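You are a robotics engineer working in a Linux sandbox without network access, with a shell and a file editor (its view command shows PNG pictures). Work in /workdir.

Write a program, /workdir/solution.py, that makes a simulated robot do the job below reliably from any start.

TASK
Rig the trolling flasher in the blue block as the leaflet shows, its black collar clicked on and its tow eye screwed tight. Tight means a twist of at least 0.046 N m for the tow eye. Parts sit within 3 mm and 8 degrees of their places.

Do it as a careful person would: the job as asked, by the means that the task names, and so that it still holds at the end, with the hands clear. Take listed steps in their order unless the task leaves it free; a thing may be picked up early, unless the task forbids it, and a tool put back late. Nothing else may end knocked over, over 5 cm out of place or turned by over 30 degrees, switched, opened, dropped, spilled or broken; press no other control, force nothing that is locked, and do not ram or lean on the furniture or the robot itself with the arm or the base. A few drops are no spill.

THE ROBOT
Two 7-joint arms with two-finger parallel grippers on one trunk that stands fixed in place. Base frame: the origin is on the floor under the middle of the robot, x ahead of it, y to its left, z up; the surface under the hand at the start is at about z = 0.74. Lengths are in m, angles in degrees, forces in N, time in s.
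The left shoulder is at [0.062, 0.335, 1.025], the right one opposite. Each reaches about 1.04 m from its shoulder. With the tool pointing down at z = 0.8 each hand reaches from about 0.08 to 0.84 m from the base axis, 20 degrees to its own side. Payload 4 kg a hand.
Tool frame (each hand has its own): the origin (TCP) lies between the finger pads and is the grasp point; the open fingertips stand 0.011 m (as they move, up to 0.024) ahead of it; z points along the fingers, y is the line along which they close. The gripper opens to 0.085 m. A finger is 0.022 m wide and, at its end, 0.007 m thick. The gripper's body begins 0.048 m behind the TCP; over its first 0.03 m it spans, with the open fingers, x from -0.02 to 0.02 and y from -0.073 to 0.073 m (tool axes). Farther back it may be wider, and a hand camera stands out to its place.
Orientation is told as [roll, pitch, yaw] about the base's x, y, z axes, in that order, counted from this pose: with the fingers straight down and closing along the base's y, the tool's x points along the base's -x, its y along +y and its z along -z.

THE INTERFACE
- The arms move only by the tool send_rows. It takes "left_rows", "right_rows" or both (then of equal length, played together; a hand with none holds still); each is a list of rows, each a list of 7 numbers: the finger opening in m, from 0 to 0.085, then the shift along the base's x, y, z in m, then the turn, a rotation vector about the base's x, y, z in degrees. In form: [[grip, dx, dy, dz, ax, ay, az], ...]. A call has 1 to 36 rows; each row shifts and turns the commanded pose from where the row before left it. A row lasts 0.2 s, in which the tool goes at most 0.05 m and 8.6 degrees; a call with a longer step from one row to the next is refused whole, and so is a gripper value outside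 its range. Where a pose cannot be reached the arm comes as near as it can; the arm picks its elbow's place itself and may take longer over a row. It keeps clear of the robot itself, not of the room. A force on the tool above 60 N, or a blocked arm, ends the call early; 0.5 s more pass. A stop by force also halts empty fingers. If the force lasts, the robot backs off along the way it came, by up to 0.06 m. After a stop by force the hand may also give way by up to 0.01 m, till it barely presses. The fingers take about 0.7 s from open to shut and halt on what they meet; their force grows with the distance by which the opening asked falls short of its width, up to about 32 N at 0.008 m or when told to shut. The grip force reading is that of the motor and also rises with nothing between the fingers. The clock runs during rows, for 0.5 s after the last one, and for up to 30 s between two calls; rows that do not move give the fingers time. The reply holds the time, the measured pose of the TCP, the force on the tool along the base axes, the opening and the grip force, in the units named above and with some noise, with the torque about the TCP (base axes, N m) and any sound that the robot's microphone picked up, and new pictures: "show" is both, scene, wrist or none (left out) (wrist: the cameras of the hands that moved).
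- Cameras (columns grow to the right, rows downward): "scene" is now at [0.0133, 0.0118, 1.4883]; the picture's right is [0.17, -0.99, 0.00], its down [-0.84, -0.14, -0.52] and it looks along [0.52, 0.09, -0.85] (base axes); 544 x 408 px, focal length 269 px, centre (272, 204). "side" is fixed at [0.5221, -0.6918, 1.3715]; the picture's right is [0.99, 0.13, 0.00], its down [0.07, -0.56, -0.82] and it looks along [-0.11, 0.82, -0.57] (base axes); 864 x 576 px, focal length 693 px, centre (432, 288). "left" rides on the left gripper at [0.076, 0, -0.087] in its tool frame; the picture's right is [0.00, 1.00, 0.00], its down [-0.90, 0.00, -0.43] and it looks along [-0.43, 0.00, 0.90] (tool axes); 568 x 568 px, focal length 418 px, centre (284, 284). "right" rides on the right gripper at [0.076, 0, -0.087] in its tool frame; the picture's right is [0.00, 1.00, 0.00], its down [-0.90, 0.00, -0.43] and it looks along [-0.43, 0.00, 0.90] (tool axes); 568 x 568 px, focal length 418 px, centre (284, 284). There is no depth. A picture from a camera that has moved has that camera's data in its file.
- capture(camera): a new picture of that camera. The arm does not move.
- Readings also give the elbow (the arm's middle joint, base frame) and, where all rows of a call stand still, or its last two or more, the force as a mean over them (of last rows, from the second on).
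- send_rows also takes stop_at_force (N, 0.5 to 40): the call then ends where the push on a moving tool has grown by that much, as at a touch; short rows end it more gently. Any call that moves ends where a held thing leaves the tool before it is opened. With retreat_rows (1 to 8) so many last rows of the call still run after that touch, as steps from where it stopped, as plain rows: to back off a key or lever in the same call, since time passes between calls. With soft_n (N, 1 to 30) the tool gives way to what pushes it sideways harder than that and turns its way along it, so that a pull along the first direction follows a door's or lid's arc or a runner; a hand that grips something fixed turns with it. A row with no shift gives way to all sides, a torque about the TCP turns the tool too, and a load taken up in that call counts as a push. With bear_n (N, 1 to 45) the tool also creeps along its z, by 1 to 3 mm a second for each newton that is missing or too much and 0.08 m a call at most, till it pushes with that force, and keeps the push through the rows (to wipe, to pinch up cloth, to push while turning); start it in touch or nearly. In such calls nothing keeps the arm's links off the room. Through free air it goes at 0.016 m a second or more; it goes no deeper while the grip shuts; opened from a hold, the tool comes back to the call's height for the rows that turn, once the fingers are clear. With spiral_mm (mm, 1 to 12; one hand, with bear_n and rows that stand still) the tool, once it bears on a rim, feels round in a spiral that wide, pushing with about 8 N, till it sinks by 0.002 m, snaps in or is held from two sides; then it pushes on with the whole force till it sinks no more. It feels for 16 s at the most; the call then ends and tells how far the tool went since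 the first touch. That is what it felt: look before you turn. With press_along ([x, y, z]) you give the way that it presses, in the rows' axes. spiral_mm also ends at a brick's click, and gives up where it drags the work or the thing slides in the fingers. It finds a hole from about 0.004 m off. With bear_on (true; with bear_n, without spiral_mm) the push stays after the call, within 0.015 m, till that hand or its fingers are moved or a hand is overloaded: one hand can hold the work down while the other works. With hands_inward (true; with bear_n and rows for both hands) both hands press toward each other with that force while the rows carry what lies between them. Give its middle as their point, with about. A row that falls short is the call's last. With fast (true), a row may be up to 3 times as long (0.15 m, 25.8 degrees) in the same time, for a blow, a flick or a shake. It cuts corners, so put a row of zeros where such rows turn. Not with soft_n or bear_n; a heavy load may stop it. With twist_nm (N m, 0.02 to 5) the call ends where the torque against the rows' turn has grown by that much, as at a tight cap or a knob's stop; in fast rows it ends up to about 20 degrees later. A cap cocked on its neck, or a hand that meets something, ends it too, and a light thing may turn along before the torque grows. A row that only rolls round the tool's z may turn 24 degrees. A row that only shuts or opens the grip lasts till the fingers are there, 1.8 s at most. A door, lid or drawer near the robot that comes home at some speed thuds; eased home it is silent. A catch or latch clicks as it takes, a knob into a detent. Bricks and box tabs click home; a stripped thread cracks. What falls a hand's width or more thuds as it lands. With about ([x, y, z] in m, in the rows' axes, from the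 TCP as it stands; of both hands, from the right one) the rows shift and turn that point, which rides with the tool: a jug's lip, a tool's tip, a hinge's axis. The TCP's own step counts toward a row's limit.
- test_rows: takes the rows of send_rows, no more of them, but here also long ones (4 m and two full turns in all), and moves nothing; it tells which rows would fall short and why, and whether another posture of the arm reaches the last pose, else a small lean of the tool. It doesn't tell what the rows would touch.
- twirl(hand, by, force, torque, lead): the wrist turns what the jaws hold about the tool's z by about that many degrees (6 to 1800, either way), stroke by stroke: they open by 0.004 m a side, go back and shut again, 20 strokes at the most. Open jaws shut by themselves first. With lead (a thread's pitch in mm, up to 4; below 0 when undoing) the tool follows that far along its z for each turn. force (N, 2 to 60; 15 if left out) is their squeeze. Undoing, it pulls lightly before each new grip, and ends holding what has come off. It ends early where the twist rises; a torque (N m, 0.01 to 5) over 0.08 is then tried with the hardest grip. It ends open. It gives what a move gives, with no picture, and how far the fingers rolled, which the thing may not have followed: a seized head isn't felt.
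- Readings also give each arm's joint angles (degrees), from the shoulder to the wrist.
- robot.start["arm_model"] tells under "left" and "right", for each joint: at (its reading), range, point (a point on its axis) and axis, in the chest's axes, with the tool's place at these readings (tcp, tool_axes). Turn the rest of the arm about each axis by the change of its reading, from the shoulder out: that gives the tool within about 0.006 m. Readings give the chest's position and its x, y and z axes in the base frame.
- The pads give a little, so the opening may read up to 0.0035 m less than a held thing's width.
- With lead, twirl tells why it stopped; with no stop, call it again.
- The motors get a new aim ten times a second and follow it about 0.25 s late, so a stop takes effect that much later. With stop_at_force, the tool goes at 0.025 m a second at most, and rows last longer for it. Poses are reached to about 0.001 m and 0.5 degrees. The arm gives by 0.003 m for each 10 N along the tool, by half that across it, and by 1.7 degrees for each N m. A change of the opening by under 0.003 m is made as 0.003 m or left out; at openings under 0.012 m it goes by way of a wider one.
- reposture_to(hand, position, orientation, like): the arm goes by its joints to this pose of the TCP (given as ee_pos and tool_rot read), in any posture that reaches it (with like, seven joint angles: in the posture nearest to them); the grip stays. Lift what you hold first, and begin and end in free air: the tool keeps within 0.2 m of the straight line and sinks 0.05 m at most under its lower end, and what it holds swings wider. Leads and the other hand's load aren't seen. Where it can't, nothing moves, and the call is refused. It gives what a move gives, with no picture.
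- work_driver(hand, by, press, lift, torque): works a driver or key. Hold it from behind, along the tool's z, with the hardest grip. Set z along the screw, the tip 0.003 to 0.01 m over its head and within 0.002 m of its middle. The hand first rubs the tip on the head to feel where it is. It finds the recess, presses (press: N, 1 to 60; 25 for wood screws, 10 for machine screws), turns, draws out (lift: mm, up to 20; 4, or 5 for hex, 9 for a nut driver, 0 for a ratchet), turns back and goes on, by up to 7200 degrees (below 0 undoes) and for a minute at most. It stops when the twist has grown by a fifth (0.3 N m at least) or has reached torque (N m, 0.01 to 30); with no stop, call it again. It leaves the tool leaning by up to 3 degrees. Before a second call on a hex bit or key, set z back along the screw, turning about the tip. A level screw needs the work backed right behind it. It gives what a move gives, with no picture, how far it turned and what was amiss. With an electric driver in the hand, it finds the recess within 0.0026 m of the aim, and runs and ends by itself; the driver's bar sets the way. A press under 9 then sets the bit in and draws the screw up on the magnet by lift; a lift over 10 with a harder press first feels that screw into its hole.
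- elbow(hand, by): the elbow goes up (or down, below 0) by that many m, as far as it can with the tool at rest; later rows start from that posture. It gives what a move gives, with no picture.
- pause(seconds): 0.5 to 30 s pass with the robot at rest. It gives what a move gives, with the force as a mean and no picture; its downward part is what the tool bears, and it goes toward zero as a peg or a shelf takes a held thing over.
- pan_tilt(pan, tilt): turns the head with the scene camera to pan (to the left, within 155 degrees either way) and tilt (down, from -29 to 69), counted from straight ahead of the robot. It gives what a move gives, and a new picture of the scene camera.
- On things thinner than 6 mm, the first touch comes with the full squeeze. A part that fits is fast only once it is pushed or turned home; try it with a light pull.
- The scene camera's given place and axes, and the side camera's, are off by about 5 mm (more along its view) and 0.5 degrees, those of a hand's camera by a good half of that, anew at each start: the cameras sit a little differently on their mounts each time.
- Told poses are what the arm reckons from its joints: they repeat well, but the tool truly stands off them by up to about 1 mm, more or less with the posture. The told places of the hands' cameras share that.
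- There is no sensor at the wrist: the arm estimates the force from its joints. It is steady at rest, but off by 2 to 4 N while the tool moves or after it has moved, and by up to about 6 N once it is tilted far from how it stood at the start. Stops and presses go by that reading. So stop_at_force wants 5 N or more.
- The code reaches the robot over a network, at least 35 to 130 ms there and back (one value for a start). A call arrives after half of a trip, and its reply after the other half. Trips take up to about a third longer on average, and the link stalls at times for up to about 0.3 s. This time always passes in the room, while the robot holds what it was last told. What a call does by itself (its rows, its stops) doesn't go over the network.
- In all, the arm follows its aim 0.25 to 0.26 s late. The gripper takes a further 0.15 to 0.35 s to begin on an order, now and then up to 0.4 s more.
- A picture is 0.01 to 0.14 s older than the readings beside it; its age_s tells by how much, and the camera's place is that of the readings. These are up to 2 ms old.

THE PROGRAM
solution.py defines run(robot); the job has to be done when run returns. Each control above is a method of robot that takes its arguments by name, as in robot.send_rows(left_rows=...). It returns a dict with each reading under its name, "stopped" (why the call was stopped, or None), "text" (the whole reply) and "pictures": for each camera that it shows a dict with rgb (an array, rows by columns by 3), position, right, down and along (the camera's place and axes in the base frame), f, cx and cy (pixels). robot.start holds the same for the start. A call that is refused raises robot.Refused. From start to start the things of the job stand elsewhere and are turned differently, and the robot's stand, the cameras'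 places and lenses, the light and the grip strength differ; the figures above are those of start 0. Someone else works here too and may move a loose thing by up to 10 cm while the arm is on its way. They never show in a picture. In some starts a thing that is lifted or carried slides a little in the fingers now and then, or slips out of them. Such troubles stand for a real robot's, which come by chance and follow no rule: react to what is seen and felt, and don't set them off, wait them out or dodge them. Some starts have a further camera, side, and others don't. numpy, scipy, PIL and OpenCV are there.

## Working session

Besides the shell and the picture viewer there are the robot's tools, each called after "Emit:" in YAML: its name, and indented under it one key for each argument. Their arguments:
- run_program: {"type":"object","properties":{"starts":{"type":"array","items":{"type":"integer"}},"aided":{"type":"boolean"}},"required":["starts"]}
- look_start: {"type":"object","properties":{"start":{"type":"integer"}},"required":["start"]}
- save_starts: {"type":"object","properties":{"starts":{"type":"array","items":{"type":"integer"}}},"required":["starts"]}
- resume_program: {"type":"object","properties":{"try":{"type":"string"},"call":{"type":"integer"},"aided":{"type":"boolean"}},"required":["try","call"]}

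Start 0 reads:
t: 0.0
left_ee_pos: [0.4566, 0.4447, 1.0639]
left_tool_rot: [0.0, 0.0, 0.0]
left_force: [0.2, 0.1, 0.0]
left_moment: [-0.02, 0.02, 0.0]
left_opening: 0.0852
left_finger_force: 0.1
left_joint angles: [26.1, 20.0, 60.0, 88.0, -17.4, 82.1, -145.1]
left_elbow: [0.198, 0.272, 1.4179]
right_ee_pos: [0.3751, -0.0289, 1.0825]
right_tool_rot: [0.0, 0.0, 0.0]
right_force: [0.0, 0.0, 0.0]
right_moment: [0.02, 0.0, 0.01]
right_opening: 0.0852
right_finger_force: 0.0
right_joint angles: [43.7, 17.0, 0.3, 79.4, -0.1, 83.6, 136.6]
right_elbow: [0.1531, -0.2491, 1.427]
chest position: [0.0, -0.0, 1.0247]
chest axes: [[1.0, 0.0, 0.0], [0.0, 1.0, 0.0], [0.0, 0.0, 1.0]]
head pan, tilt: [9.7, 58.4]
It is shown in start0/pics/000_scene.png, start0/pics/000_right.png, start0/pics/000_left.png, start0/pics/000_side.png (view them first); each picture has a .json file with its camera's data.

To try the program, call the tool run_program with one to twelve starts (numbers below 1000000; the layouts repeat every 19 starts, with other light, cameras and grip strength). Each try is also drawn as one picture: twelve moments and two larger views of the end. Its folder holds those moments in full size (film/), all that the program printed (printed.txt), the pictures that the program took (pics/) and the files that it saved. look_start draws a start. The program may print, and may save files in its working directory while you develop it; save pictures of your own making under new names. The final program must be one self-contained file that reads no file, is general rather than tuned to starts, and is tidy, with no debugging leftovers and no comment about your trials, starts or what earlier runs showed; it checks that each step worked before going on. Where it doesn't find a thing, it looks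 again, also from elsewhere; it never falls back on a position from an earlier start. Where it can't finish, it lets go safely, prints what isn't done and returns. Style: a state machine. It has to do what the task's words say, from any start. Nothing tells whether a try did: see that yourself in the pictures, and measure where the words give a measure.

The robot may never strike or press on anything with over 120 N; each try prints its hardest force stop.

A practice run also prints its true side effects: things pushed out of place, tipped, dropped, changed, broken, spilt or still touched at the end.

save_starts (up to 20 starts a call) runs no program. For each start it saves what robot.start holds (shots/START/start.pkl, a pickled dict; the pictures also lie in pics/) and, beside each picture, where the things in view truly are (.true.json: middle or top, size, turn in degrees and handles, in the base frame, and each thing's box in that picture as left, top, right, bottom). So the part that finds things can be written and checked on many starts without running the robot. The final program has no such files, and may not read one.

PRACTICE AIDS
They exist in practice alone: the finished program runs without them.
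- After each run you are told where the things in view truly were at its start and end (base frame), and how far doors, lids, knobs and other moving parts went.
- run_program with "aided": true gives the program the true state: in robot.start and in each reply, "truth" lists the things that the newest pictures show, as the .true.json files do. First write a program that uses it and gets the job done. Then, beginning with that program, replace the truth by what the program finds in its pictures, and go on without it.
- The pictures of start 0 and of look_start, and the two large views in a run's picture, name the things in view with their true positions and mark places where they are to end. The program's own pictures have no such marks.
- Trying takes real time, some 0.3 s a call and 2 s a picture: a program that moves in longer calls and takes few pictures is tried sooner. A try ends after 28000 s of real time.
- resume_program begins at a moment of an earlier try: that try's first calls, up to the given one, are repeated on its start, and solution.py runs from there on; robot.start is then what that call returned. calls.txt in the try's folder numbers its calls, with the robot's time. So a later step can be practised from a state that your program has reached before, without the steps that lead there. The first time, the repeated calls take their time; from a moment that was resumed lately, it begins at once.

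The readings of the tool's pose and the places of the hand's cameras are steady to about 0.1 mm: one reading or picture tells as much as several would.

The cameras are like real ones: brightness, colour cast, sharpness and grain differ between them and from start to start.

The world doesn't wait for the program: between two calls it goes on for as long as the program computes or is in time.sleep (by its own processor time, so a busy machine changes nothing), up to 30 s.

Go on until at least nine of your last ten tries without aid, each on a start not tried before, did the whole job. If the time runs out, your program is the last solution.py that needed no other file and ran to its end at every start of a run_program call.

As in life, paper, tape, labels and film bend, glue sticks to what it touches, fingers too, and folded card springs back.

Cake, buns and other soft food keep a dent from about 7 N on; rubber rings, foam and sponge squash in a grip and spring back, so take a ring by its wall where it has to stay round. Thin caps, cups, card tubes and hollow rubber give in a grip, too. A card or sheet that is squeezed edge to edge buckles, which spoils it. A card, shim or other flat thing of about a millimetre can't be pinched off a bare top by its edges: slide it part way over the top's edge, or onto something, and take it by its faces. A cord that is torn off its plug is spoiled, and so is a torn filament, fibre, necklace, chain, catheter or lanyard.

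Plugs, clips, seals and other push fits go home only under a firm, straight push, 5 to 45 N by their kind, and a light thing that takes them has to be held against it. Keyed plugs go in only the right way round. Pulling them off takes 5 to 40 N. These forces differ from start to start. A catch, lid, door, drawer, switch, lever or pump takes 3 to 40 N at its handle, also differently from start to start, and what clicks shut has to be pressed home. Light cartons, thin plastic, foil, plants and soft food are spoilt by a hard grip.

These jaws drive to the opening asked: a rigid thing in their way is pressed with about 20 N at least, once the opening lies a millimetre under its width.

```bash
cd /workdir; ls -laR . | head -50; cat start0/pics/*.json; nproc; python3 --version
```

```text
.:
total 16
drwxr-xr-x  4 agent agent 4096 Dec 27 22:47 .
drwxr-xr-x 22 root  root  4096 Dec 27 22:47 ..
drwxr-xr-x  2 agent agent 4096 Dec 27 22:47 pics
drwxr-xr-x  3 agent agent 4096 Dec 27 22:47 start0

./pics:
total 8
drwxr-xr-x 2 agent agent 4096 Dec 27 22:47 .
drwxr-xr-x 4 agent agent 4096 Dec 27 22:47 ..

./start0:
total 12
drwxr-xr-x 3 agent agent 4096 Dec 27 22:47 .
drwxr-xr-x 4 agent agent 4096 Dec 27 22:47 ..
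drwxr-xr-x 2 agent agent 4096 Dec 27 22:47 pics

./start0/pics:
total 1872
drwxr-xr-x 2 agent agent   4096 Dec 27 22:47 .
drwxr-xr-x 3 agent agent   4096 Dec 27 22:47 ..
-rw-r--r-- 1 agent agent    197 Jan  1  1970 000_left.json
-rw-r--r-- 1 agent agent 428839 Jan  1  1970 000_left.png
-rw-r--r-- 1 agent agent    193 Jan  1  1970 000_right.json
-rw-r--r-- 1 agent agent 439092 Jan  1  1970 000_right.png
-rw-r--r-- 1 agent agent    198 Jan  1  1970 000_scene.json
-rw-r--r-- 1 agent agent 345516 Jan  1  1970 000_scene.png
-rw-r--r-- 1 agent agent    196 Jan  1  1970 000_side.json
-rw-r--r-- 1 agent agent 669243 Jan  1  1970 000_side.png
{"position": [0.3808, 0.4447, 1.1508], "right": [0.0004, 1.0, -0.0005], "down": [0.9019, -0.0001, 0.4322], "along": [0.4322, -0.0006, -0.9019], "f": 417.7, "cx": 284.0, "cy": 284.0, "age_s": 0.039}{"position": [0.2984, -0.0287, 1.1687], "right": [0.0005, 1.0, 0.0002], "down": [0.9021, -0.0006, 0.4315], "along": [0.4315, 0.0, -0.9021], "f": 417.7, "cx": 284.0, "cy": 284.0, "age_s": 0.023}{"position": [0.0133, 0.0118, 1.4883], "right": [0.1685, -0.9857, 0.0], "down": [-0.8393, -0.1435, -0.5243], "along": [0.5168, 0.0884, -0.8515], "f": 268.6, "cx": 272.0, "cy": 204.0, "age_s": 0.026}{"position": [0.5221, -0.6918, 1.3715], "right": [0.9916, 0.129, 0.0], "down": [0.0729, -0.5604, -0.825], "along": [-0.1064, 0.8181, -0.5651], "f": 693.2, "cx": 432.0, "cy": 288.0, "age_s": 0.053}2
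Python 3.13.15
```

View /workdir/start0/pics/000_scene.png

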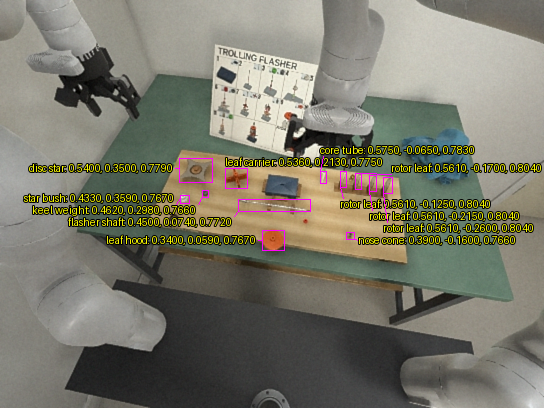

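View /workdir/start0/pics/000_right.png

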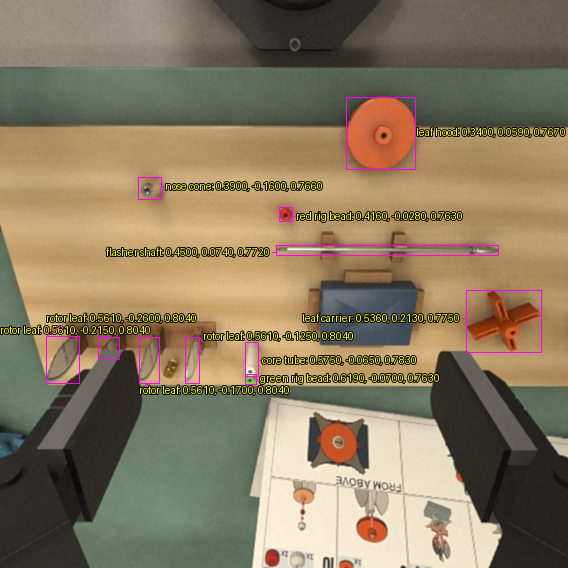

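View /workdir/start0/pics/000_left.png

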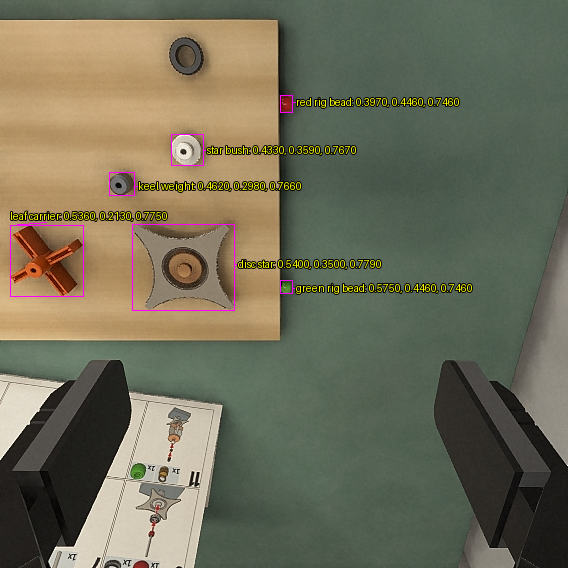

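View /workdir/start0/pics/000_side.png

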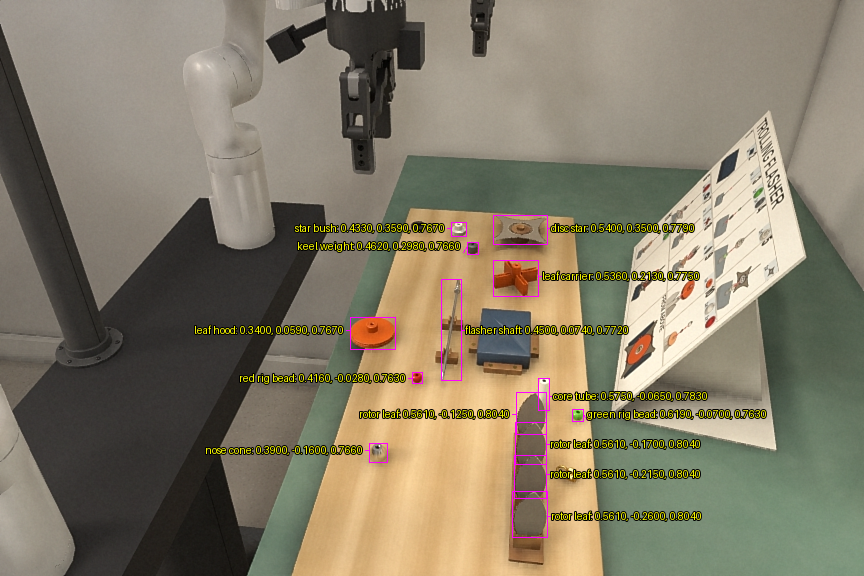

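Emit:
save_starts:
  starts: [0,1,2,3,4,5,6,7,8,9,10,11,12,13,14,15,16,17,18]

```text
shots/0: start.pkl, pics/000_scene.true.json, pics/000_right.true.json, pics/000_left.true.json, pics/000_side.true.json
shots/1: start.pkl, pics/000_scene.true.json, pics/000_right.true.json, pics/000_left.true.json, pics/000_side.true.json
shots/2: start.pkl, pics/000_scene.true.json, pics/000_right.true.json, pics/000_left.true.json, pics/000_side.true.json
shots/3: start.pkl, pics/000_scene.true.json, pics/000_right.true.json, pics/000_left.true.json, pics/000_side.true.json
shots/4: start.pkl, pics/000_scene.true.json, pics/000_right.true.json, pics/000_left.true.json, pics/000_side.true.json
shots/5: start.pkl, pics/000_scene.true.json, pics/000_right.true.json, pics/000_left.true.json, pics/000_side.true.json
shots/6: start.pkl, pics/000_scene.true.json, pics/000_right.true.json, pics/000_left.true.json, pics/000_side.true.json
shots/7: start.pkl, pics/000_scene.true.json, pics/000_right.true.json, pics/000_left.true.json, pics/000_side.true.json
shots/8: start.pkl, pics/000_scene.true.json, pics/000_right.true.json, pics/000_left.true.json, pics/000_side.true.json
shots/9: start.pkl, pics/000_scene.true.json, pics/000_right.true.json, pics/000_left.true.json, pics/000_side.true.json
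shots/10: start.pkl, pics/000_scene.true.json, pics/000_right.true.json, pics/000_left.true.json, pics/000_side.true.json
shots/11: start.pkl, pics/000_scene.true.json, pics/000_right.true.json, pics/000_left.true.json, pics/000_side.true.json
shots/12: start.pkl, pics/000_scene.true.json, pics/000_right.true.json, pics/000_left.true.json, pics/000_side.true.json
shots/13: start.pkl, pics/000_scene.true.json, pics/000_right.true.json, pics/000_left.true.json, pics/000_side.true.json
shots/14: start.pkl, pics/000_scene.true.json, pics/000_right.true.json, pics/000_left.true.json, pics/000_side.true.json
shots/15: start.pkl, pics/000_scene.true.json, pics/000_right.true.json, pics/000_left.true.json, pics/000_side.true.json
shots/16: start.pkl, pics/000_scene.true.json, pics/000_right.true.json, pics/000_left.true.json, pics/000_side.true.json
shots/17: start.pkl, pics/000_scene.true.json, pics/000_right.true.json, pics/000_left.true.json, pics/000_side.true.json
shots/18: start.pkl, pics/000_scene.true.json, pics/000_right.true.json, pics/000_left.true.json, pics/000_side.true.json
```

```bash
cd /workdir; ls -R shots/0; for f in shots/0/pics/*.true.json; do echo $f; cat $f; echo; done; python3 -c "
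import pickle
d=pickle.load(open('shots/0/start.pkl','rb'))
for k,v in d.items():
    if k=='pictures':
        for c,p in v.items(): print(c,{a:(b.shape if a=='rgb' else b) for a,b in p.items()})
    else: print(k,v)
"
```

```text
shots/0:
pics
start.pkl

shots/0/pics:
000_left.json
000_left.png
000_left.true.json
000_right.json
000_right.png
000_right.true.json
000_scene.json
000_scene.png
000_scene.true.json
000_side.json
000_side.png
000_side.true.json
shots/0/pics/000_left.true.json
{"time_s": 0.0, "things": [{"name": "keel weight", "centre": [0.462, 0.298, 0.766], "size": [0.018, 0.017, 0.016], "yaw": -41.0, "tilt": 0, "foot_top_z": [0.758, 0.774], "box": [109, 172, 134, 195]}, {"name": "green rig bead", "centre": [0.575, 0.446, 0.746], "size": [0.013, 0.013, 0.01], "yaw": -15.0, "tilt": 90, "foot_top_z": [0.737, 0.755], "box": [280, 280, 292, 293]}, {"name": "star bush", "centre": [0.433, 0.359, 0.767], "size": [0.026, 0.026, 0.018], "yaw": -77.0, "tilt": 0, "foot_top_z": [0.758, 0.776], "box": [171, 134, 203, 165]}, {"name": "disc star", "centre": [0.54, 0.35, 0.779], "size": [0.089, 0.089, 0.001], "yaw": -90.0, "tilt": 0, "foot_top_z": [0.778, 0.779], "box": [132, 224, 234, 310]}, {"name": "red rig bead", "centre": [0.397, 0.446, 0.746], "size": [0.013, 0.013, 0.01], "yaw": -178.0, "tilt": 90, "foot_top_z": [0.737, 0.755], "box": [280, 95, 292, 112]}, {"name": "leaf carrier", "centre": [0.536, 0.213, 0.775], "size": [0.071, 0.071, 0.034], "yaw": -64.0, "tilt": 0, "foot_top_z": [0.758, 0.792], "box": [10, 225, 83, 296]}, {"name": "core tube", "centre": [0.575, -0.065, 0.783], "size": [0.011, 0.011, 0.051], "yaw": -90.0, "tilt": 0, "foot_top_z": [0.758, 0.809]}, {"name": "rotor leaf", "centre": [0.561, -0.125, 0.804], "size": [0.031, 0.001, 0.08], "yaw": 0.0, "tilt":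 1, "foot_top_z": [0.764, 0.844]}, {"name": "rotor leaf", "centre": [0.561, -0.17, 0.804], "size": [0.031, 0.001, 0.08], "yaw": 0.0, "tilt": 1, "foot_top_z": [0.764, 0.844]}, {"name": "rotor leaf", "centre": [0.561, -0.215, 0.804], "size": [0.031, 0.001, 0.08], "yaw": 0.0, "tilt": 1, "foot_top_z": [0.764, 0.844]}, {"name": "rotor leaf", "centre": [0.561, -0.26, 0.804], "size": [0.031, 0.001, 0.08], "yaw": 0.0, "tilt": 1, "foot_top_z": [0.764, 0.844]}, {"name": "leaf hood", "centre": [0.34, 0.059, 0.767], "size": [0.062, 0.062, 0.019], "yaw": -125.0, "tilt": 0, "foot_top_z": [0.758, 0.777]}, {"name": "red rig bead", "centre": [0.416, -0.028, 0.763], "size": [0.013, 0.013, 0.01], "yaw": 78.0, "tilt": 0, "foot_top_z": [0.758, 0.768]}, {"name": "nose cone", "centre": [0.39, -0.16, 0.766], "size": [0.02, 0.019, 0.015], "yaw": -90.0, "tilt": 0, "foot_top_z": [0.758, 0.773]}, {"name": "green rig bead", "centre": [0.619, -0.07, 0.763], "size": [0.013, 0.013, 0.01], "yaw": 88.0, "tilt": 0, "foot_top_z": [0.758, 0.768]}, {"name": "flasher shaft", "centre": [0.45, 0.074, 0.772], "size": [0.012, 0.01, 0.223], "yaw": 0.0, "tilt": 90, "foot_top_z": [0.765, 0.779]}]}
shots/0/pics/000_right.true.json
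{"time_s": 0.0, "things": [{"name": "keel weight", "centre": [0.462, 0.298, 0.766], "size": [0.018, 0.017, 0.016], "yaw": -41.0, "tilt": 0, "foot_top_z": [0.758, 0.774]}, {"name": "green rig bead", "centre": [0.575, 0.446, 0.746], "size": [0.013, 0.013, 0.01], "yaw": -15.0, "tilt": 90, "foot_top_z": [0.737, 0.755]}, {"name": "star bush", "centre": [0.433, 0.359, 0.767], "size": [0.026, 0.026, 0.018], "yaw": -77.0, "tilt": 0, "foot_top_z": [0.758, 0.776]}, {"name": "disc star", "centre": [0.54, 0.35, 0.779], "size": [0.089, 0.089, 0.001], "yaw": -90.0, "tilt": 0, "foot_top_z": [0.778, 0.779]}, {"name": "red rig bead", "centre": [0.397, 0.446, 0.746], "size": [0.013, 0.013, 0.01], "yaw": -178.0, "tilt": 90, "foot_top_z": [0.737, 0.755]}, {"name": "leaf carrier", "centre": [0.536, 0.213, 0.775], "size": [0.071, 0.071, 0.034], "yaw": -64.0, "tilt": 0, "foot_top_z": [0.758, 0.792], "box": [466, 290, 541, 352]}, {"name": "core tube", "centre": [0.575, -0.065, 0.783], "size": [0.011, 0.011, 0.051], "yaw": -90.0, "tilt": 0, "foot_top_z": [0.758, 0.809], "box": [245, 342, 258, 376]}, {"name": "rotor leaf", "centre": [0.561, -0.125, 0.804], "size": [0.031, 0.001, 0.08], "yaw": 0.0, "tilt": 1, "foot_top_z": [0.764, 0.844], "box": [185, 337, 199, 383]}, {"name": "rotor leaf", "centre": [0.561, -0.17, 0.804], "size": [0.031, 0.001, 0.08], "yaw": 0.0, "tilt": 1, "foot_top_z": [0.764, 0.844], "box": [139, 337, 159, 383]}, {"name": "rotor leaf", "centre": [0.561, -0.215, 0.804], "size": [0.031, 0.001, 0.08], "yaw": 0.0, "tilt": 1, "foot_top_z": [0.764, 0.844], "box": [98, 337, 119, 359]}, {"name": "rotor leaf", "centre": [0.561, -0.26, 0.804], "size": [0.031, 0.001, 0.08], "yaw": 0.0, "tilt": 1, "foot_top_z": [0.764, 0.844], "box": [46, 336, 79, 383]}, {"name": "leaf hood", "centre": [0.34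, 0.059, 0.767], "size": [0.062, 0.062, 0.019], "yaw": -125.0, "tilt": 0, "foot_top_z": [0.758, 0.777], "box": [346, 97, 415, 169]}, {"name": "red rig bead", "centre": [0.416, -0.028, 0.763], "size": [0.013, 0.013, 0.01], "yaw": 78.0, "tilt": 0, "foot_top_z": [0.758, 0.768], "box": [279, 207, 292, 221]}, {"name": "nose cone", "centre": [0.39, -0.16, 0.766], "size": [0.02, 0.019, 0.015], "yaw": -90.0, "tilt": 0, "foot_top_z": [0.758, 0.773], "box": [138, 177, 161, 199]}, {"name": "green rig bead", "centre": [0.619, -0.07, 0.763], "size": [0.013, 0.013, 0.01], "yaw": 88.0, "tilt": 0, "foot_top_z": [0.758, 0.768], "box": [245, 374, 256, 384]}, {"name": "flasher shaft", "centre": [0.45, 0.074, 0.772], "size": [0.012, 0.01, 0.223], "yaw": 0.0, "tilt": 90, "foot_top_z": [0.765, 0.779], "box": [276, 245, 498, 255]}]}
shots/0/pics/000_scene.true.json
{"time_s": 0.0, "things": [{"name": "keel weight", "centre": [0.462, 0.298, 0.766], "size": [0.018, 0.017, 0.016], "yaw": -41.0, "tilt": 0, "foot_top_z": [0.758, 0.774], "box": [202, 190, 208, 197]}, {"name": "green rig bead", "centre": [0.575, 0.446, 0.746], "size": [0.013, 0.013, 0.01], "yaw": -15.0, "tilt": 90, "foot_top_z": [0.737, 0.755]}, {"name": "star bush", "centre": [0.433, 0.359, 0.767], "size": [0.026, 0.026, 0.018], "yaw": -77.0, "tilt": 0, "foot_top_z": [0.758, 0.776], "box": [180, 195, 189, 203]}, {"name": "disc star", "centre": [0.54, 0.35, 0.779], "size": [0.089, 0.089, 0.001], "yaw": -90.0, "tilt": 0, "foot_top_z": [0.778, 0.779], "box": [179, 158, 212, 182]}, {"name": "red rig bead", "centre": [0.397, 0.446, 0.746], "size": [0.013, 0.013, 0.01], "yaw": -178.0, "tilt": 90, "foot_top_z": [0.737, 0.755]}, {"name": "leaf carrier", "centre": [0.536, 0.213, 0.775], "size": [0.071, 0.071, 0.034], "yaw": -64.0, "tilt": 0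, "foot_top_z": [0.758, 0.792], "box": [225, 168, 247, 188]}, {"name": "core tube", "centre": [0.575, -0.065, 0.783], "size": [0.011, 0.011, 0.051], "yaw": -90.0, "tilt": 0, "foot_top_z": [0.758, 0.809], "box": [320, 171, 326, 183]}, {"name": "rotor leaf", "centre": [0.561, -0.125, 0.804], "size": [0.031, 0.001, 0.08], "yaw": 0.0, "tilt": 1, "foot_top_z": [0.764, 0.844], "box": [340, 171, 346, 187]}, {"name": "rotor leaf", "centre": [0.561, -0.17, 0.804], "size": [0.031, 0.001, 0.08], "yaw": 0.0, "tilt": 1, "foot_top_z": [0.764, 0.844], "box": [355, 173, 361, 189]}, {"name": "rotor leaf", "centre": [0.561, -0.215, 0.804], "size": [0.031, 0.001, 0.08], "yaw": 0.0, "tilt": 1, "foot_top_z": [0.764, 0.844], "box": [369, 175, 376, 191]}, {"name": "rotor leaf", "centre": [0.561, -0.26, 0.804], "size": [0.031, 0.001, 0.08], "yaw": 0.0, "tilt": 1, "foot_top_z": [0.764, 0.844], "box": [383, 177, 392, 193]}, {"name": "leaf hood", "centre": [0.34, 0.059, 0.767], "size": [0.062, 0.062, 0.019], "yaw": -125.0, "tilt": 0, "foot_top_z": [0.758, 0.777], "box": [262, 230, 284, 250]}, {"name": "red rig bead", "centre": [0.416, -0.028, 0.763], "size": [0.013, 0.013, 0.01], "yaw": 78.0, "tilt": 0, "foot_top_z": [0.758, 0.768]}, {"name": "nose cone", "centre": [0.39, -0.16, 0.766], "size": [0.02, 0.019, 0.015], "yaw": -90.0, "tilt": 0, "foot_top_z": [0.758, 0.773], "box": [346, 232, 354, 239]}, {"name": "green rig bead", "centre": [0.619, -0.07, 0.763], "size": [0.013, 0.013, 0.01], "yaw": 88.0, "tilt": 0, "foot_top_z": [0.758, 0.768]}, {"name": "flasher shaft", "centre": [0.45, 0.074, 0.772], "size": [0.012, 0.01, 0.223], "yaw": 0.0, "tilt": 90, "foot_top_z": [0.765, 0.779], "box": [238, 199, 310, 211]}]}
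shots/0/pics/000_side.true.json
{"time_s": 0.0, "things": [{"name": "keel weight", "centre": [0.462, 0.298, 0.766], "size": [0.018, 0.017, 0.016], "yaw": -41.0, "tilt": 0, "foot_top_z": [0.758, 0.774], "box": [467, 242, 478, 254]}, {"name": "green rig bead", "centre": [0.575, 0.446, 0.746], "size": [0.013, 0.013, 0.01], "yaw": -15.0, "tilt": 90, "foot_top_z": [0.737, 0.755]}, {"name": "star bush", "centre": [0.433, 0.359, 0.767], "size": [0.026, 0.026, 0.018], "yaw": -77.0, "tilt": 0, "foot_top_z": [0.758, 0.776], "box": [451, 222, 466, 236]}, {"name": "disc star", "centre": [0.54, 0.35, 0.779], "size": [0.089, 0.089, 0.001], "yaw": -90.0, "tilt": 0, "foot_top_z": [0.778, 0.779], "box": [493, 215, 547, 244]}, {"name": "red rig bead", "centre": [0.397, 0.446, 0.746], "size": [0.013, 0.013, 0.01], "yaw": -178.0, "tilt": 90, "foot_top_z": [0.737, 0.755]}, {"name": "leaf carrier", "centre": [0.536, 0.213, 0.775], "size": [0.071, 0.071, 0.034], "yaw": -64.0, "tilt": 0, "foot_top_z": [0.758, 0.792], "box": [493, 260, 538, 296]}, {"name": "core tube", "centre": [0.575, -0.065, 0.783], "size": [0.011, 0.011, 0.051], "yaw": -90.0, "tilt": 0, "foot_top_z": [0.758, 0.809], "box": [538, 378, 549, 410]}, {"name": "rotor leaf", "centre": [0.561, -0.125, 0.804], "size": [0.031, 0.001, 0.08], "yaw": 0.0, "tilt": 1, "foot_top_z": [0.764, 0.844], "box": [516, 392, 546, 434]}, {"name": "rotor leaf", "centre": [0.561, -0.17, 0.804], "size": [0.031, 0.001, 0.08], "yaw": 0.0, "tilt": 1, "foot_top_z": [0.764, 0.844], "box": [515, 422, 546, 464]}, {"name": "rotor leaf", "centre": [0.561, -0.215, 0.804], "size": [0.031, 0.001, 0.08], "yaw": 0.0, "tilt": 1, "foot_top_z": [0.764, 0.844], "box": [514, 455, 546, 498]}, {"name": "rotor leaf", "centre": [0.561, -0.26, 0.804], "size": [0.031, 0.001, 0.08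], "yaw": 0.0, "tilt": 1, "foot_top_z": [0.764, 0.844], "box": [512, 491, 547, 537]}, {"name": "leaf hood", "centre": [0.34, 0.059, 0.767], "size": [0.062, 0.062, 0.019], "yaw": -125.0, "tilt": 0, "foot_top_z": [0.758, 0.777], "box": [350, 317, 395, 349]}, {"name": "red rig bead", "centre": [0.416, -0.028, 0.763], "size": [0.013, 0.013, 0.01], "yaw": 78.0, "tilt": 0, "foot_top_z": [0.758, 0.768], "box": [412, 372, 422, 383]}, {"name": "nose cone", "centre": [0.39, -0.16, 0.766], "size": [0.02, 0.019, 0.015], "yaw": -90.0, "tilt": 0, "foot_top_z": [0.758, 0.773], "box": [369, 443, 387, 462]}, {"name": "green rig bead", "centre": [0.619, -0.07, 0.763], "size": [0.013, 0.013, 0.01], "yaw": 88.0, "tilt": 0, "foot_top_z": [0.758, 0.768], "box": [572, 409, 583, 421]}, {"name": "flasher shaft", "centre": [0.45, 0.074, 0.772], "size": [0.012, 0.01, 0.223], "yaw": 0.0, "tilt": 90, "foot_top_z": [0.765, 0.779], "box": [441, 279, 461, 380]}]}
stopped None
text t: 0.0
left_ee_pos: [0.4566, 0.4447, 1.0639]
left_tool_rot: [0.0, 0.0, 0.0]
left_force: [0.2, 0.1, 0.0]
left_moment: [-0.02, 0.02, 0.0]
left_opening: 0.0852
left_finger_force: 0.1
left_joint angles: [26.1, 20.0, 60.0, 88.0, -17.4, 82.1, -145.1]
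left_elbow: [0.198, 0.272, 1.4179]
right_ee_pos: [0.3751, -0.0289, 1.0825]
right_tool_rot: [0.0, 0.0, 0.0]
right_force: [0.0, 0.0, 0.0]
right_moment: [0.02, 0.0, 0.01]
right_opening: 0.0852
right_finger_force: 0.0
right_joint angles: [43.7, 17.0, 0.3, 79.4, -0.1, 83.6, 136.6]
right_elbow: [0.1531, -0.2491, 1.427]
chest position: [0.0, -0.0, 1.0247]
chest axes: [[1.0, 0.0, 0.0], [0.0, 1.0, 0.0], [0.0, 0.0, 1.0]]
head pan, tilt: [9.7, 58.4]
t 0.0
left_ee_pos [0.4566, 0.4447, 1.0639]
left_tool_rot [0.0, 0.0, 0.0]
left_force [0.2, 0.1, 0.0]
left_moment [-0.02, 0.02, 0.0]
left_opening 0.0852
left_finger_force 0.1
left_joint angles [26.1, 20.0, 60.0, 88.0, -17.4, 82.1, -145.1]
left_elbow [0.198, 0.272, 1.4179]
right_ee_pos [0.3751, -0.0289, 1.0825]
right_tool_rot [0.0, 0.0, 0.0]
right_force [0.0, 0.0, 0.0]
right_moment [0.02, 0.0, 0.01]
right_opening 0.0852
right_finger_force 0.0
right_joint angles [43.7, 17.0, 0.3, 79.4, -0.1, 83.6, 136.6]
right_elbow [0.1531, -0.2491, 1.427]
chest position [0.0, -0.0, 1.0247]
chest axes [[1.0, 0.0, 0.0], [0.0, 1.0, 0.0], [0.0, 0.0, 1.0]]
head pan, tilt [9.7, 58.4]
scene {'position': array([0.0133, 0.0118, 1.4883]), 'right': array([ 0.1685, -0.9857,  0.    ]), 'down': array([-0.8393, -0.1435, -0.5243]), 'along': array([ 0.5168,  0.0884, -0.8515]), 'f': 268.6, 'cx': 272.0, 'cy': 204.0, 'age_s': 0.026, 'rgb': (408, 544, 3)}
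right {'position': array([ 0.2984, -0.0287,  1.1687]), 'right': array([5.e-04, 1.e+00, 2.e-04]), 'down': array([ 9.021e-01, -6.000e-04,  4.315e-01]), 'along': array([ 0.4315,  0.    , -0.9021]), 'f': 417.7, 'cx': 284.0, 'cy': 284.0, 'age_s': 0.023, 'rgb': (568, 568, 3)}
left {'position': array([0.3808, 0.4447, 1.1508]), 'right': array([ 4.e-04,  1.e+00, -5.e-04]), 'down': array([ 9.019e-01, -1.000e-04,  4.322e-01]), 'along': array([ 4.322e-01, -6.000e-04, -9.019e-01]), 'f': 417.7, 'cx': 284.0, 'cy': 284.0, 'age_s': 0.039, 'rgb': (568, 568, 3)}
side {'position': array([ 0.5221, -0.6918,  1.3715]), 'right': array([0.9916, 0.129 , 0.    ]), 'down': array([ 0.0729, -0.5604, -0.825 ]), 'along': array([-0.1064,  0.8181, -0.5651]), 'f': 693.2, 'cx': 432.0, 'cy': 288.0, 'age_s': 0.053, 'rgb': (576, 864, 3)}
arm_model {'left': {'at': [26.08, 19.98, 60.05, 87.96, -17.42, 82.1, -145.13], 'range': [[-175.0, 175.0], [-126.0, 126.0], [-175.0, 175.0], [2.0, 145.0], [-175.0, 175.0], [-117.0, 117.0], [-175.0, 175.0]], 'point': [[0.06, 0.33, -0.1284], [0.0624, 0.3348, 0.0], [0.1297, 0.3089, 0.1977], [0.1976, 0.2722, 0.3935], [0.3703, 0.3851, 0.3631], [0.4565, 0.4449, 0.3485], [0.4566, 0.4447, 0.1811]], 'axis': [[0.0, 0.0, -1.0], [0.4397, 0.8982, 0.0], [0.3069, -0.1503, 0.9398], [-0.5118, 0.8065, 0.2961], [0.8128, 0.5662, -0.1371], [-0.5716, 0.8205, -0.0006], [0.0006, -0.0003, -1.0]], 'slides': [False, False, False, False, False, False, False], 'tcp': [0.4567, 0.4447, 0.039], 'tool_axes': [[-1.0, 0.0002, -0.0006], [0.0002, 1.0, -0.0003], [0.0006, -0.0003, -1.0]]}, 'right': {'at': [43.73, 17.03, 0.29, 79.39, -0.1, 83.57, 136.56], 'range': [[-175.0, 175.0], [-126.0, 126.0], [-175.0, 175.0], [2.0, 145.0], [-175.0, 175.0], [-117.0, 117.0], [-175.0, 175.0]], 'point': [[0.06, -0.33, -0.1284], [0.0637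, -0.3339, 0.0], [0.1126, -0.2959, 0.2012], [0.1528, -0.2487, 0.4023], [0.2988, -0.1017, 0.379], [0.3751, -0.0291, 0.3671], [0.375, -0.029, 0.1997]], 'axis': [[0.0, 0.0, 1.0], [-0.6912, 0.7226, 0.0], [-0.2116, -0.2024, -0.9562], [-0.6877, 0.726, -0.0015], [-0.7216, -0.6833, 0.1119], [-0.6875, 0.7261, 0.0002], [0.0001, -0.0002, 1.0]], 'slides': [False, False, False, False, False, False, False], 'tcp': [0.375, -0.029, 0.0576], 'tool_axes': [[-1.0, 0.0, 0.0001], [0.0, 1.0, 0.0002], [-0.0001, 0.0002, -1.0]]}}
```

```bash
cd /workdir; python3 -c "
import pickle,glob,json
from PIL import Image
import numpy as np
for s in range(19):
    d=pickle.load(open(f'shots/{s}/start.pkl','rb'))
    print(s,d['left_ee_pos'],d['right_ee_pos'],d['left_tool_rot'],d['right_tool_rot'],d['chest position'],d['head pan, tilt'],{c:(p['rgb'].shape,p['f']) for c,p in d['pictures'].items()}, d['pictures']['scene']['position'])
ims=[]
for s in range(19):
    d=pickle.load(open(f'shots/{s}/start.pkl','rb'))
    ims.append(Image.fromarray(d['pictures']['scene']['rgb']).resize((544,408)))
for k in range(2):
    W=Image.new('RGB',(544*3,408*4))
    for i,im in enumerate(ims[k*12:k*12+12]): W.paste(im,((i%3)*544,(i//3)*408))
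    W.save(f'/tmp/scenes{k}.png')
"
```

```text
0 [0.4566, 0.4447, 1.0639] [0.3751, -0.0289, 1.0825] [0.0, 0.0, 0.0] [0.0, 0.0, 0.0] [0.0, -0.0, 1.0247] [9.7, 58.4] {'scene': ((408, 544, 3), 268.6), 'right': ((568, 568, 3), 417.7), 'left': ((568, 568, 3), 417.7), 'side': ((576, 864, 3), 693.2)} [0.0133 0.0118 1.4883]
1 [0.41, 0.2073, 1.0948] [0.4332, -0.1538, 1.0663] [0.0, 0.0, -0.1] [0.0, 0.0, 0.0] [0.0001, -0.0, 1.0249] [-6.9, 58.6] {'scene': ((408, 544, 3), 226.7), 'right': ((568, 568, 3), 417.7), 'left': ((568, 568, 3), 417.7), 'side': ((576, 864, 3), 588.6)} [ 0.0136 -0.0085  1.488 ]
2 [0.4998, 0.2131, 1.0106] [0.4144, -0.2003, 1.0843] [0.0, 0.1, 0.1] [-0.1, -0.1, -0.1] [-0.0, -0.0, 1.0247] [1.8, 55.0] {'scene': ((408, 544, 3), 254.9), 'right': ((568, 568, 3), 417.7), 'left': ((568, 568, 3), 417.7), 'side': ((576, 864, 3), 662.1)} [0.0181 0.0023 1.4925]
3 [0.4674, 0.2778, 1.0876] [0.4262, -0.1725, 1.0637] [0.0, -0.1, 0.1] [0.0, 0.0, 0.1] [0.0001, 0.0001, 1.0246] [-14.3, 58.1] {'scene': ((408, 544, 3), 259.2), 'right': ((568, 568, 3), 417.7), 'left': ((568, 568, 3), 417.7), 'side': ((576, 864, 3), 679.6)} [ 0.0125 -0.0175  1.4885]
4 [0.4389, 0.1344, 1.1012] [0.4398, -0.3188, 1.0612] [-0.1, 0.1, -0.1] [0.0, 0.0, 0.0] [-0.0001, 0.0, 1.0248] [-5.9, 67.1] {'scene': ((408, 544, 3), 213.7), 'right': ((568, 568, 3), 417.7), 'left': ((568, 568, 3), 417.7), 'side': ((576, 864, 3), 593.6)} [ 0.0032 -0.0061  1.4784]
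5 [0.4719, 0.27, 1.0469] [0.4268, -0.1711, 1.0855] [0.1, 0.0, 0.0] [0.0, 0.0, 0.1] [-0.0, -0.0, 1.0248] [8.5, 61.0] {'scene': ((408, 544, 3), 204.8), 'right': ((568, 568, 3), 417.7), 'left': ((568, 568, 3), 417.7), 'side': ((576, 864, 3), 712.8)} [0.0104 0.0099 1.485 ]
6 [0.5345, 0.099, 1.0144] [0.453, -0.2999, 1.0986] [0.0, 0.0, 0.1] [0.1, 0.0, 0.0] [-0.0, -0.0001, 1.0248] [-9.4, 53.6] {'scene': ((408, 544, 3), 261.8), 'right': ((568, 568, 3), 417.7), 'left': ((568, 568, 3), 417.7), 'side': ((576, 864, 3), 791.3)} [ 0.0186 -0.0124  1.4944]
7 [0.4824, 0.4416, 1.0816] [0.376, -0.0143, 1.0712] [-0.1, -0.1, 0.0] [0.0, 0.0, 0.0] [0.0001, -0.0001, 1.0247] [-2.0, 64.8] {'scene': ((408, 544, 3), 235.5), 'right': ((568, 568, 3), 417.7), 'left': ((568, 568, 3), 417.7), 'side': ((576, 864, 3), 718.6)} [ 0.0065 -0.0022  1.4808]
8 [0.3746, 0.0372, 1.0385] [0.4578, -0.4285, 1.0308] [-0.1, 0.0, 0.1] [0.1, 0.0, 0.0] [0.0001, -0.0001, 1.0248] [-12.7, 61.2] {'scene': ((408, 544, 3), 239.4), 'right': ((568, 568, 3), 417.7), 'left': ((568, 568, 3), 417.7), 'side': ((576, 864, 3), 695.7)} [ 0.0094 -0.0148  1.4849]
9 [0.4533, 0.0784, 1.0875] [0.5383, -0.3226, 1.0049] [-0.1, 0.1, 0.1] [0.0, -0.2, 0.1] [0.0002, -0.0002, 1.0249] [-8.7, 50.4] {'scene': ((408, 544, 3), 272.0), 'right': ((568, 568, 3), 417.7), 'left': ((568, 568, 3), 417.7), 'side': ((576, 864, 3), 717.0)} [ 0.022  -0.0119  1.4987]
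10 [0.4473, 0.3092, 1.0748] [0.3752, -0.0261, 1.0305] [0.0, -0.1, 0.1] [0.0, 0.0, 0.0] [-0.0, 0.0, 1.0248] [3.8, 56.3] {'scene': ((408, 544, 3), 243.9), 'right': ((568, 568, 3), 417.7), 'left': ((568, 568, 3), 417.7), 'side': ((576, 864, 3), 615.4)} [0.0165 0.0049 1.4908]
11 [0.4459, 0.1117, 1.0432] [0.4746, -0.4096, 1.0477] [0.0, -0.1, 0.0] [-0.1, 0.0, 0.0] [0.0002, -0.0, 1.0248] [-8.3, 58.9] {'scene': ((408, 544, 3), 215.0), 'right': ((568, 568, 3), 417.7), 'left': ((568, 568, 3), 417.7), 'side': ((576, 864, 3), 782.1)} [ 0.013  -0.01    1.4876]
12 [0.4246, 0.3403, 1.0785] [0.3761, 0.0001, 1.034] [0.0, -0.2, 0.2] [0.1, 0.0, 0.1] [0.0001, -0.0001, 1.0249] [6.7, 60.0] {'scene': ((408, 544, 3), 243.4), 'right': ((568, 568, 3), 417.7), 'left': ((568, 568, 3), 417.7), 'side': ((576, 864, 3), 563.9)} [0.012  0.008  1.4864]
13 [0.4772, 0.2587, 1.0435] [0.4306, -0.1622, 1.0778] [0.0, 0.0, 0.0] [0.0, 0.0, 0.1] [0.0, 0.0, 1.0247] [-5.7, 64.0] {'scene': ((408, 544, 3), 281.2), 'right': ((568, 568, 3), 417.7), 'left': ((568, 568, 3), 417.7), 'side': ((576, 864, 3), 692.4)} [ 0.0071 -0.0063  1.4816]
14 [0.5096, 0.1888, 1.0123] [0.415, -0.1981, 1.078] [0.0, 0.0, 0.0] [0.1, 0.0, 0.0] [-0.0001, 0.0001, 1.0247] [-7.5, 61.2] {'scene': ((408, 544, 3), 212.2), 'right': ((568, 568, 3), 417.7), 'left': ((568, 568, 3), 417.7), 'side': ((576, 864, 3), 748.0)} [ 0.0104 -0.0088  1.4849]
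15 [0.5295, 0.1231, 1.0246] [0.3915, -0.242, 1.1097] [0.0, 0.0, 0.0] [0.1, -0.1, 0.0] [-0.0001, 0.0002, 1.0247] [-4.4, 56.6] {'scene': ((408, 544, 3), 228.2), 'right': ((568, 568, 3), 417.7), 'left': ((568, 568, 3), 417.7), 'side': ((576, 864, 3), 783.3)} [ 0.0161 -0.0055  1.4904]
16 [0.4986, 0.217, 1.0298] [0.4284, -0.1671, 1.0969] [-0.1, -0.1, 0.1] [0.0, 0.0, 0.0] [0.0, -0.0, 1.0248] [3.5, 64.3] {'scene': ((408, 544, 3), 219.5), 'right': ((568, 568, 3), 417.7), 'left': ((568, 568, 3), 417.7), 'side': ((576, 864, 3), 689.2)} [0.007  0.0039 1.4813]
17 [0.464, 0.2837, 1.1058] [0.4233, -0.1802, 1.1007] [0.0, -0.1, 0.1] [0.0, -0.1, 0.0] [-0.0001, -0.0002, 1.025] [-0.2, 56.6] {'scene': ((408, 544, 3), 238.8), 'right': ((568, 568, 3), 417.7), 'left': ((568, 568, 3), 417.7), 'side': ((576, 864, 3), 585.9)} [ 1.6300e-02 -2.0000e-04  1.4904e+00]
18 [0.482, 0.369, 1.01] [0.4567, -0.0496, 1.0068] [0.0, 0.0, 0.0] [0.0, -0.1, 0.1] [0.0, 0.0001, 1.0248] [7.6, 60.1] {'scene': ((408, 544, 3), 232.6), 'right': ((568, 568, 3), 417.7), 'left': ((568, 568, 3), 417.7), 'side': ((576, 864, 3), 670.6)} [0.0117 0.0091 1.4862]
```

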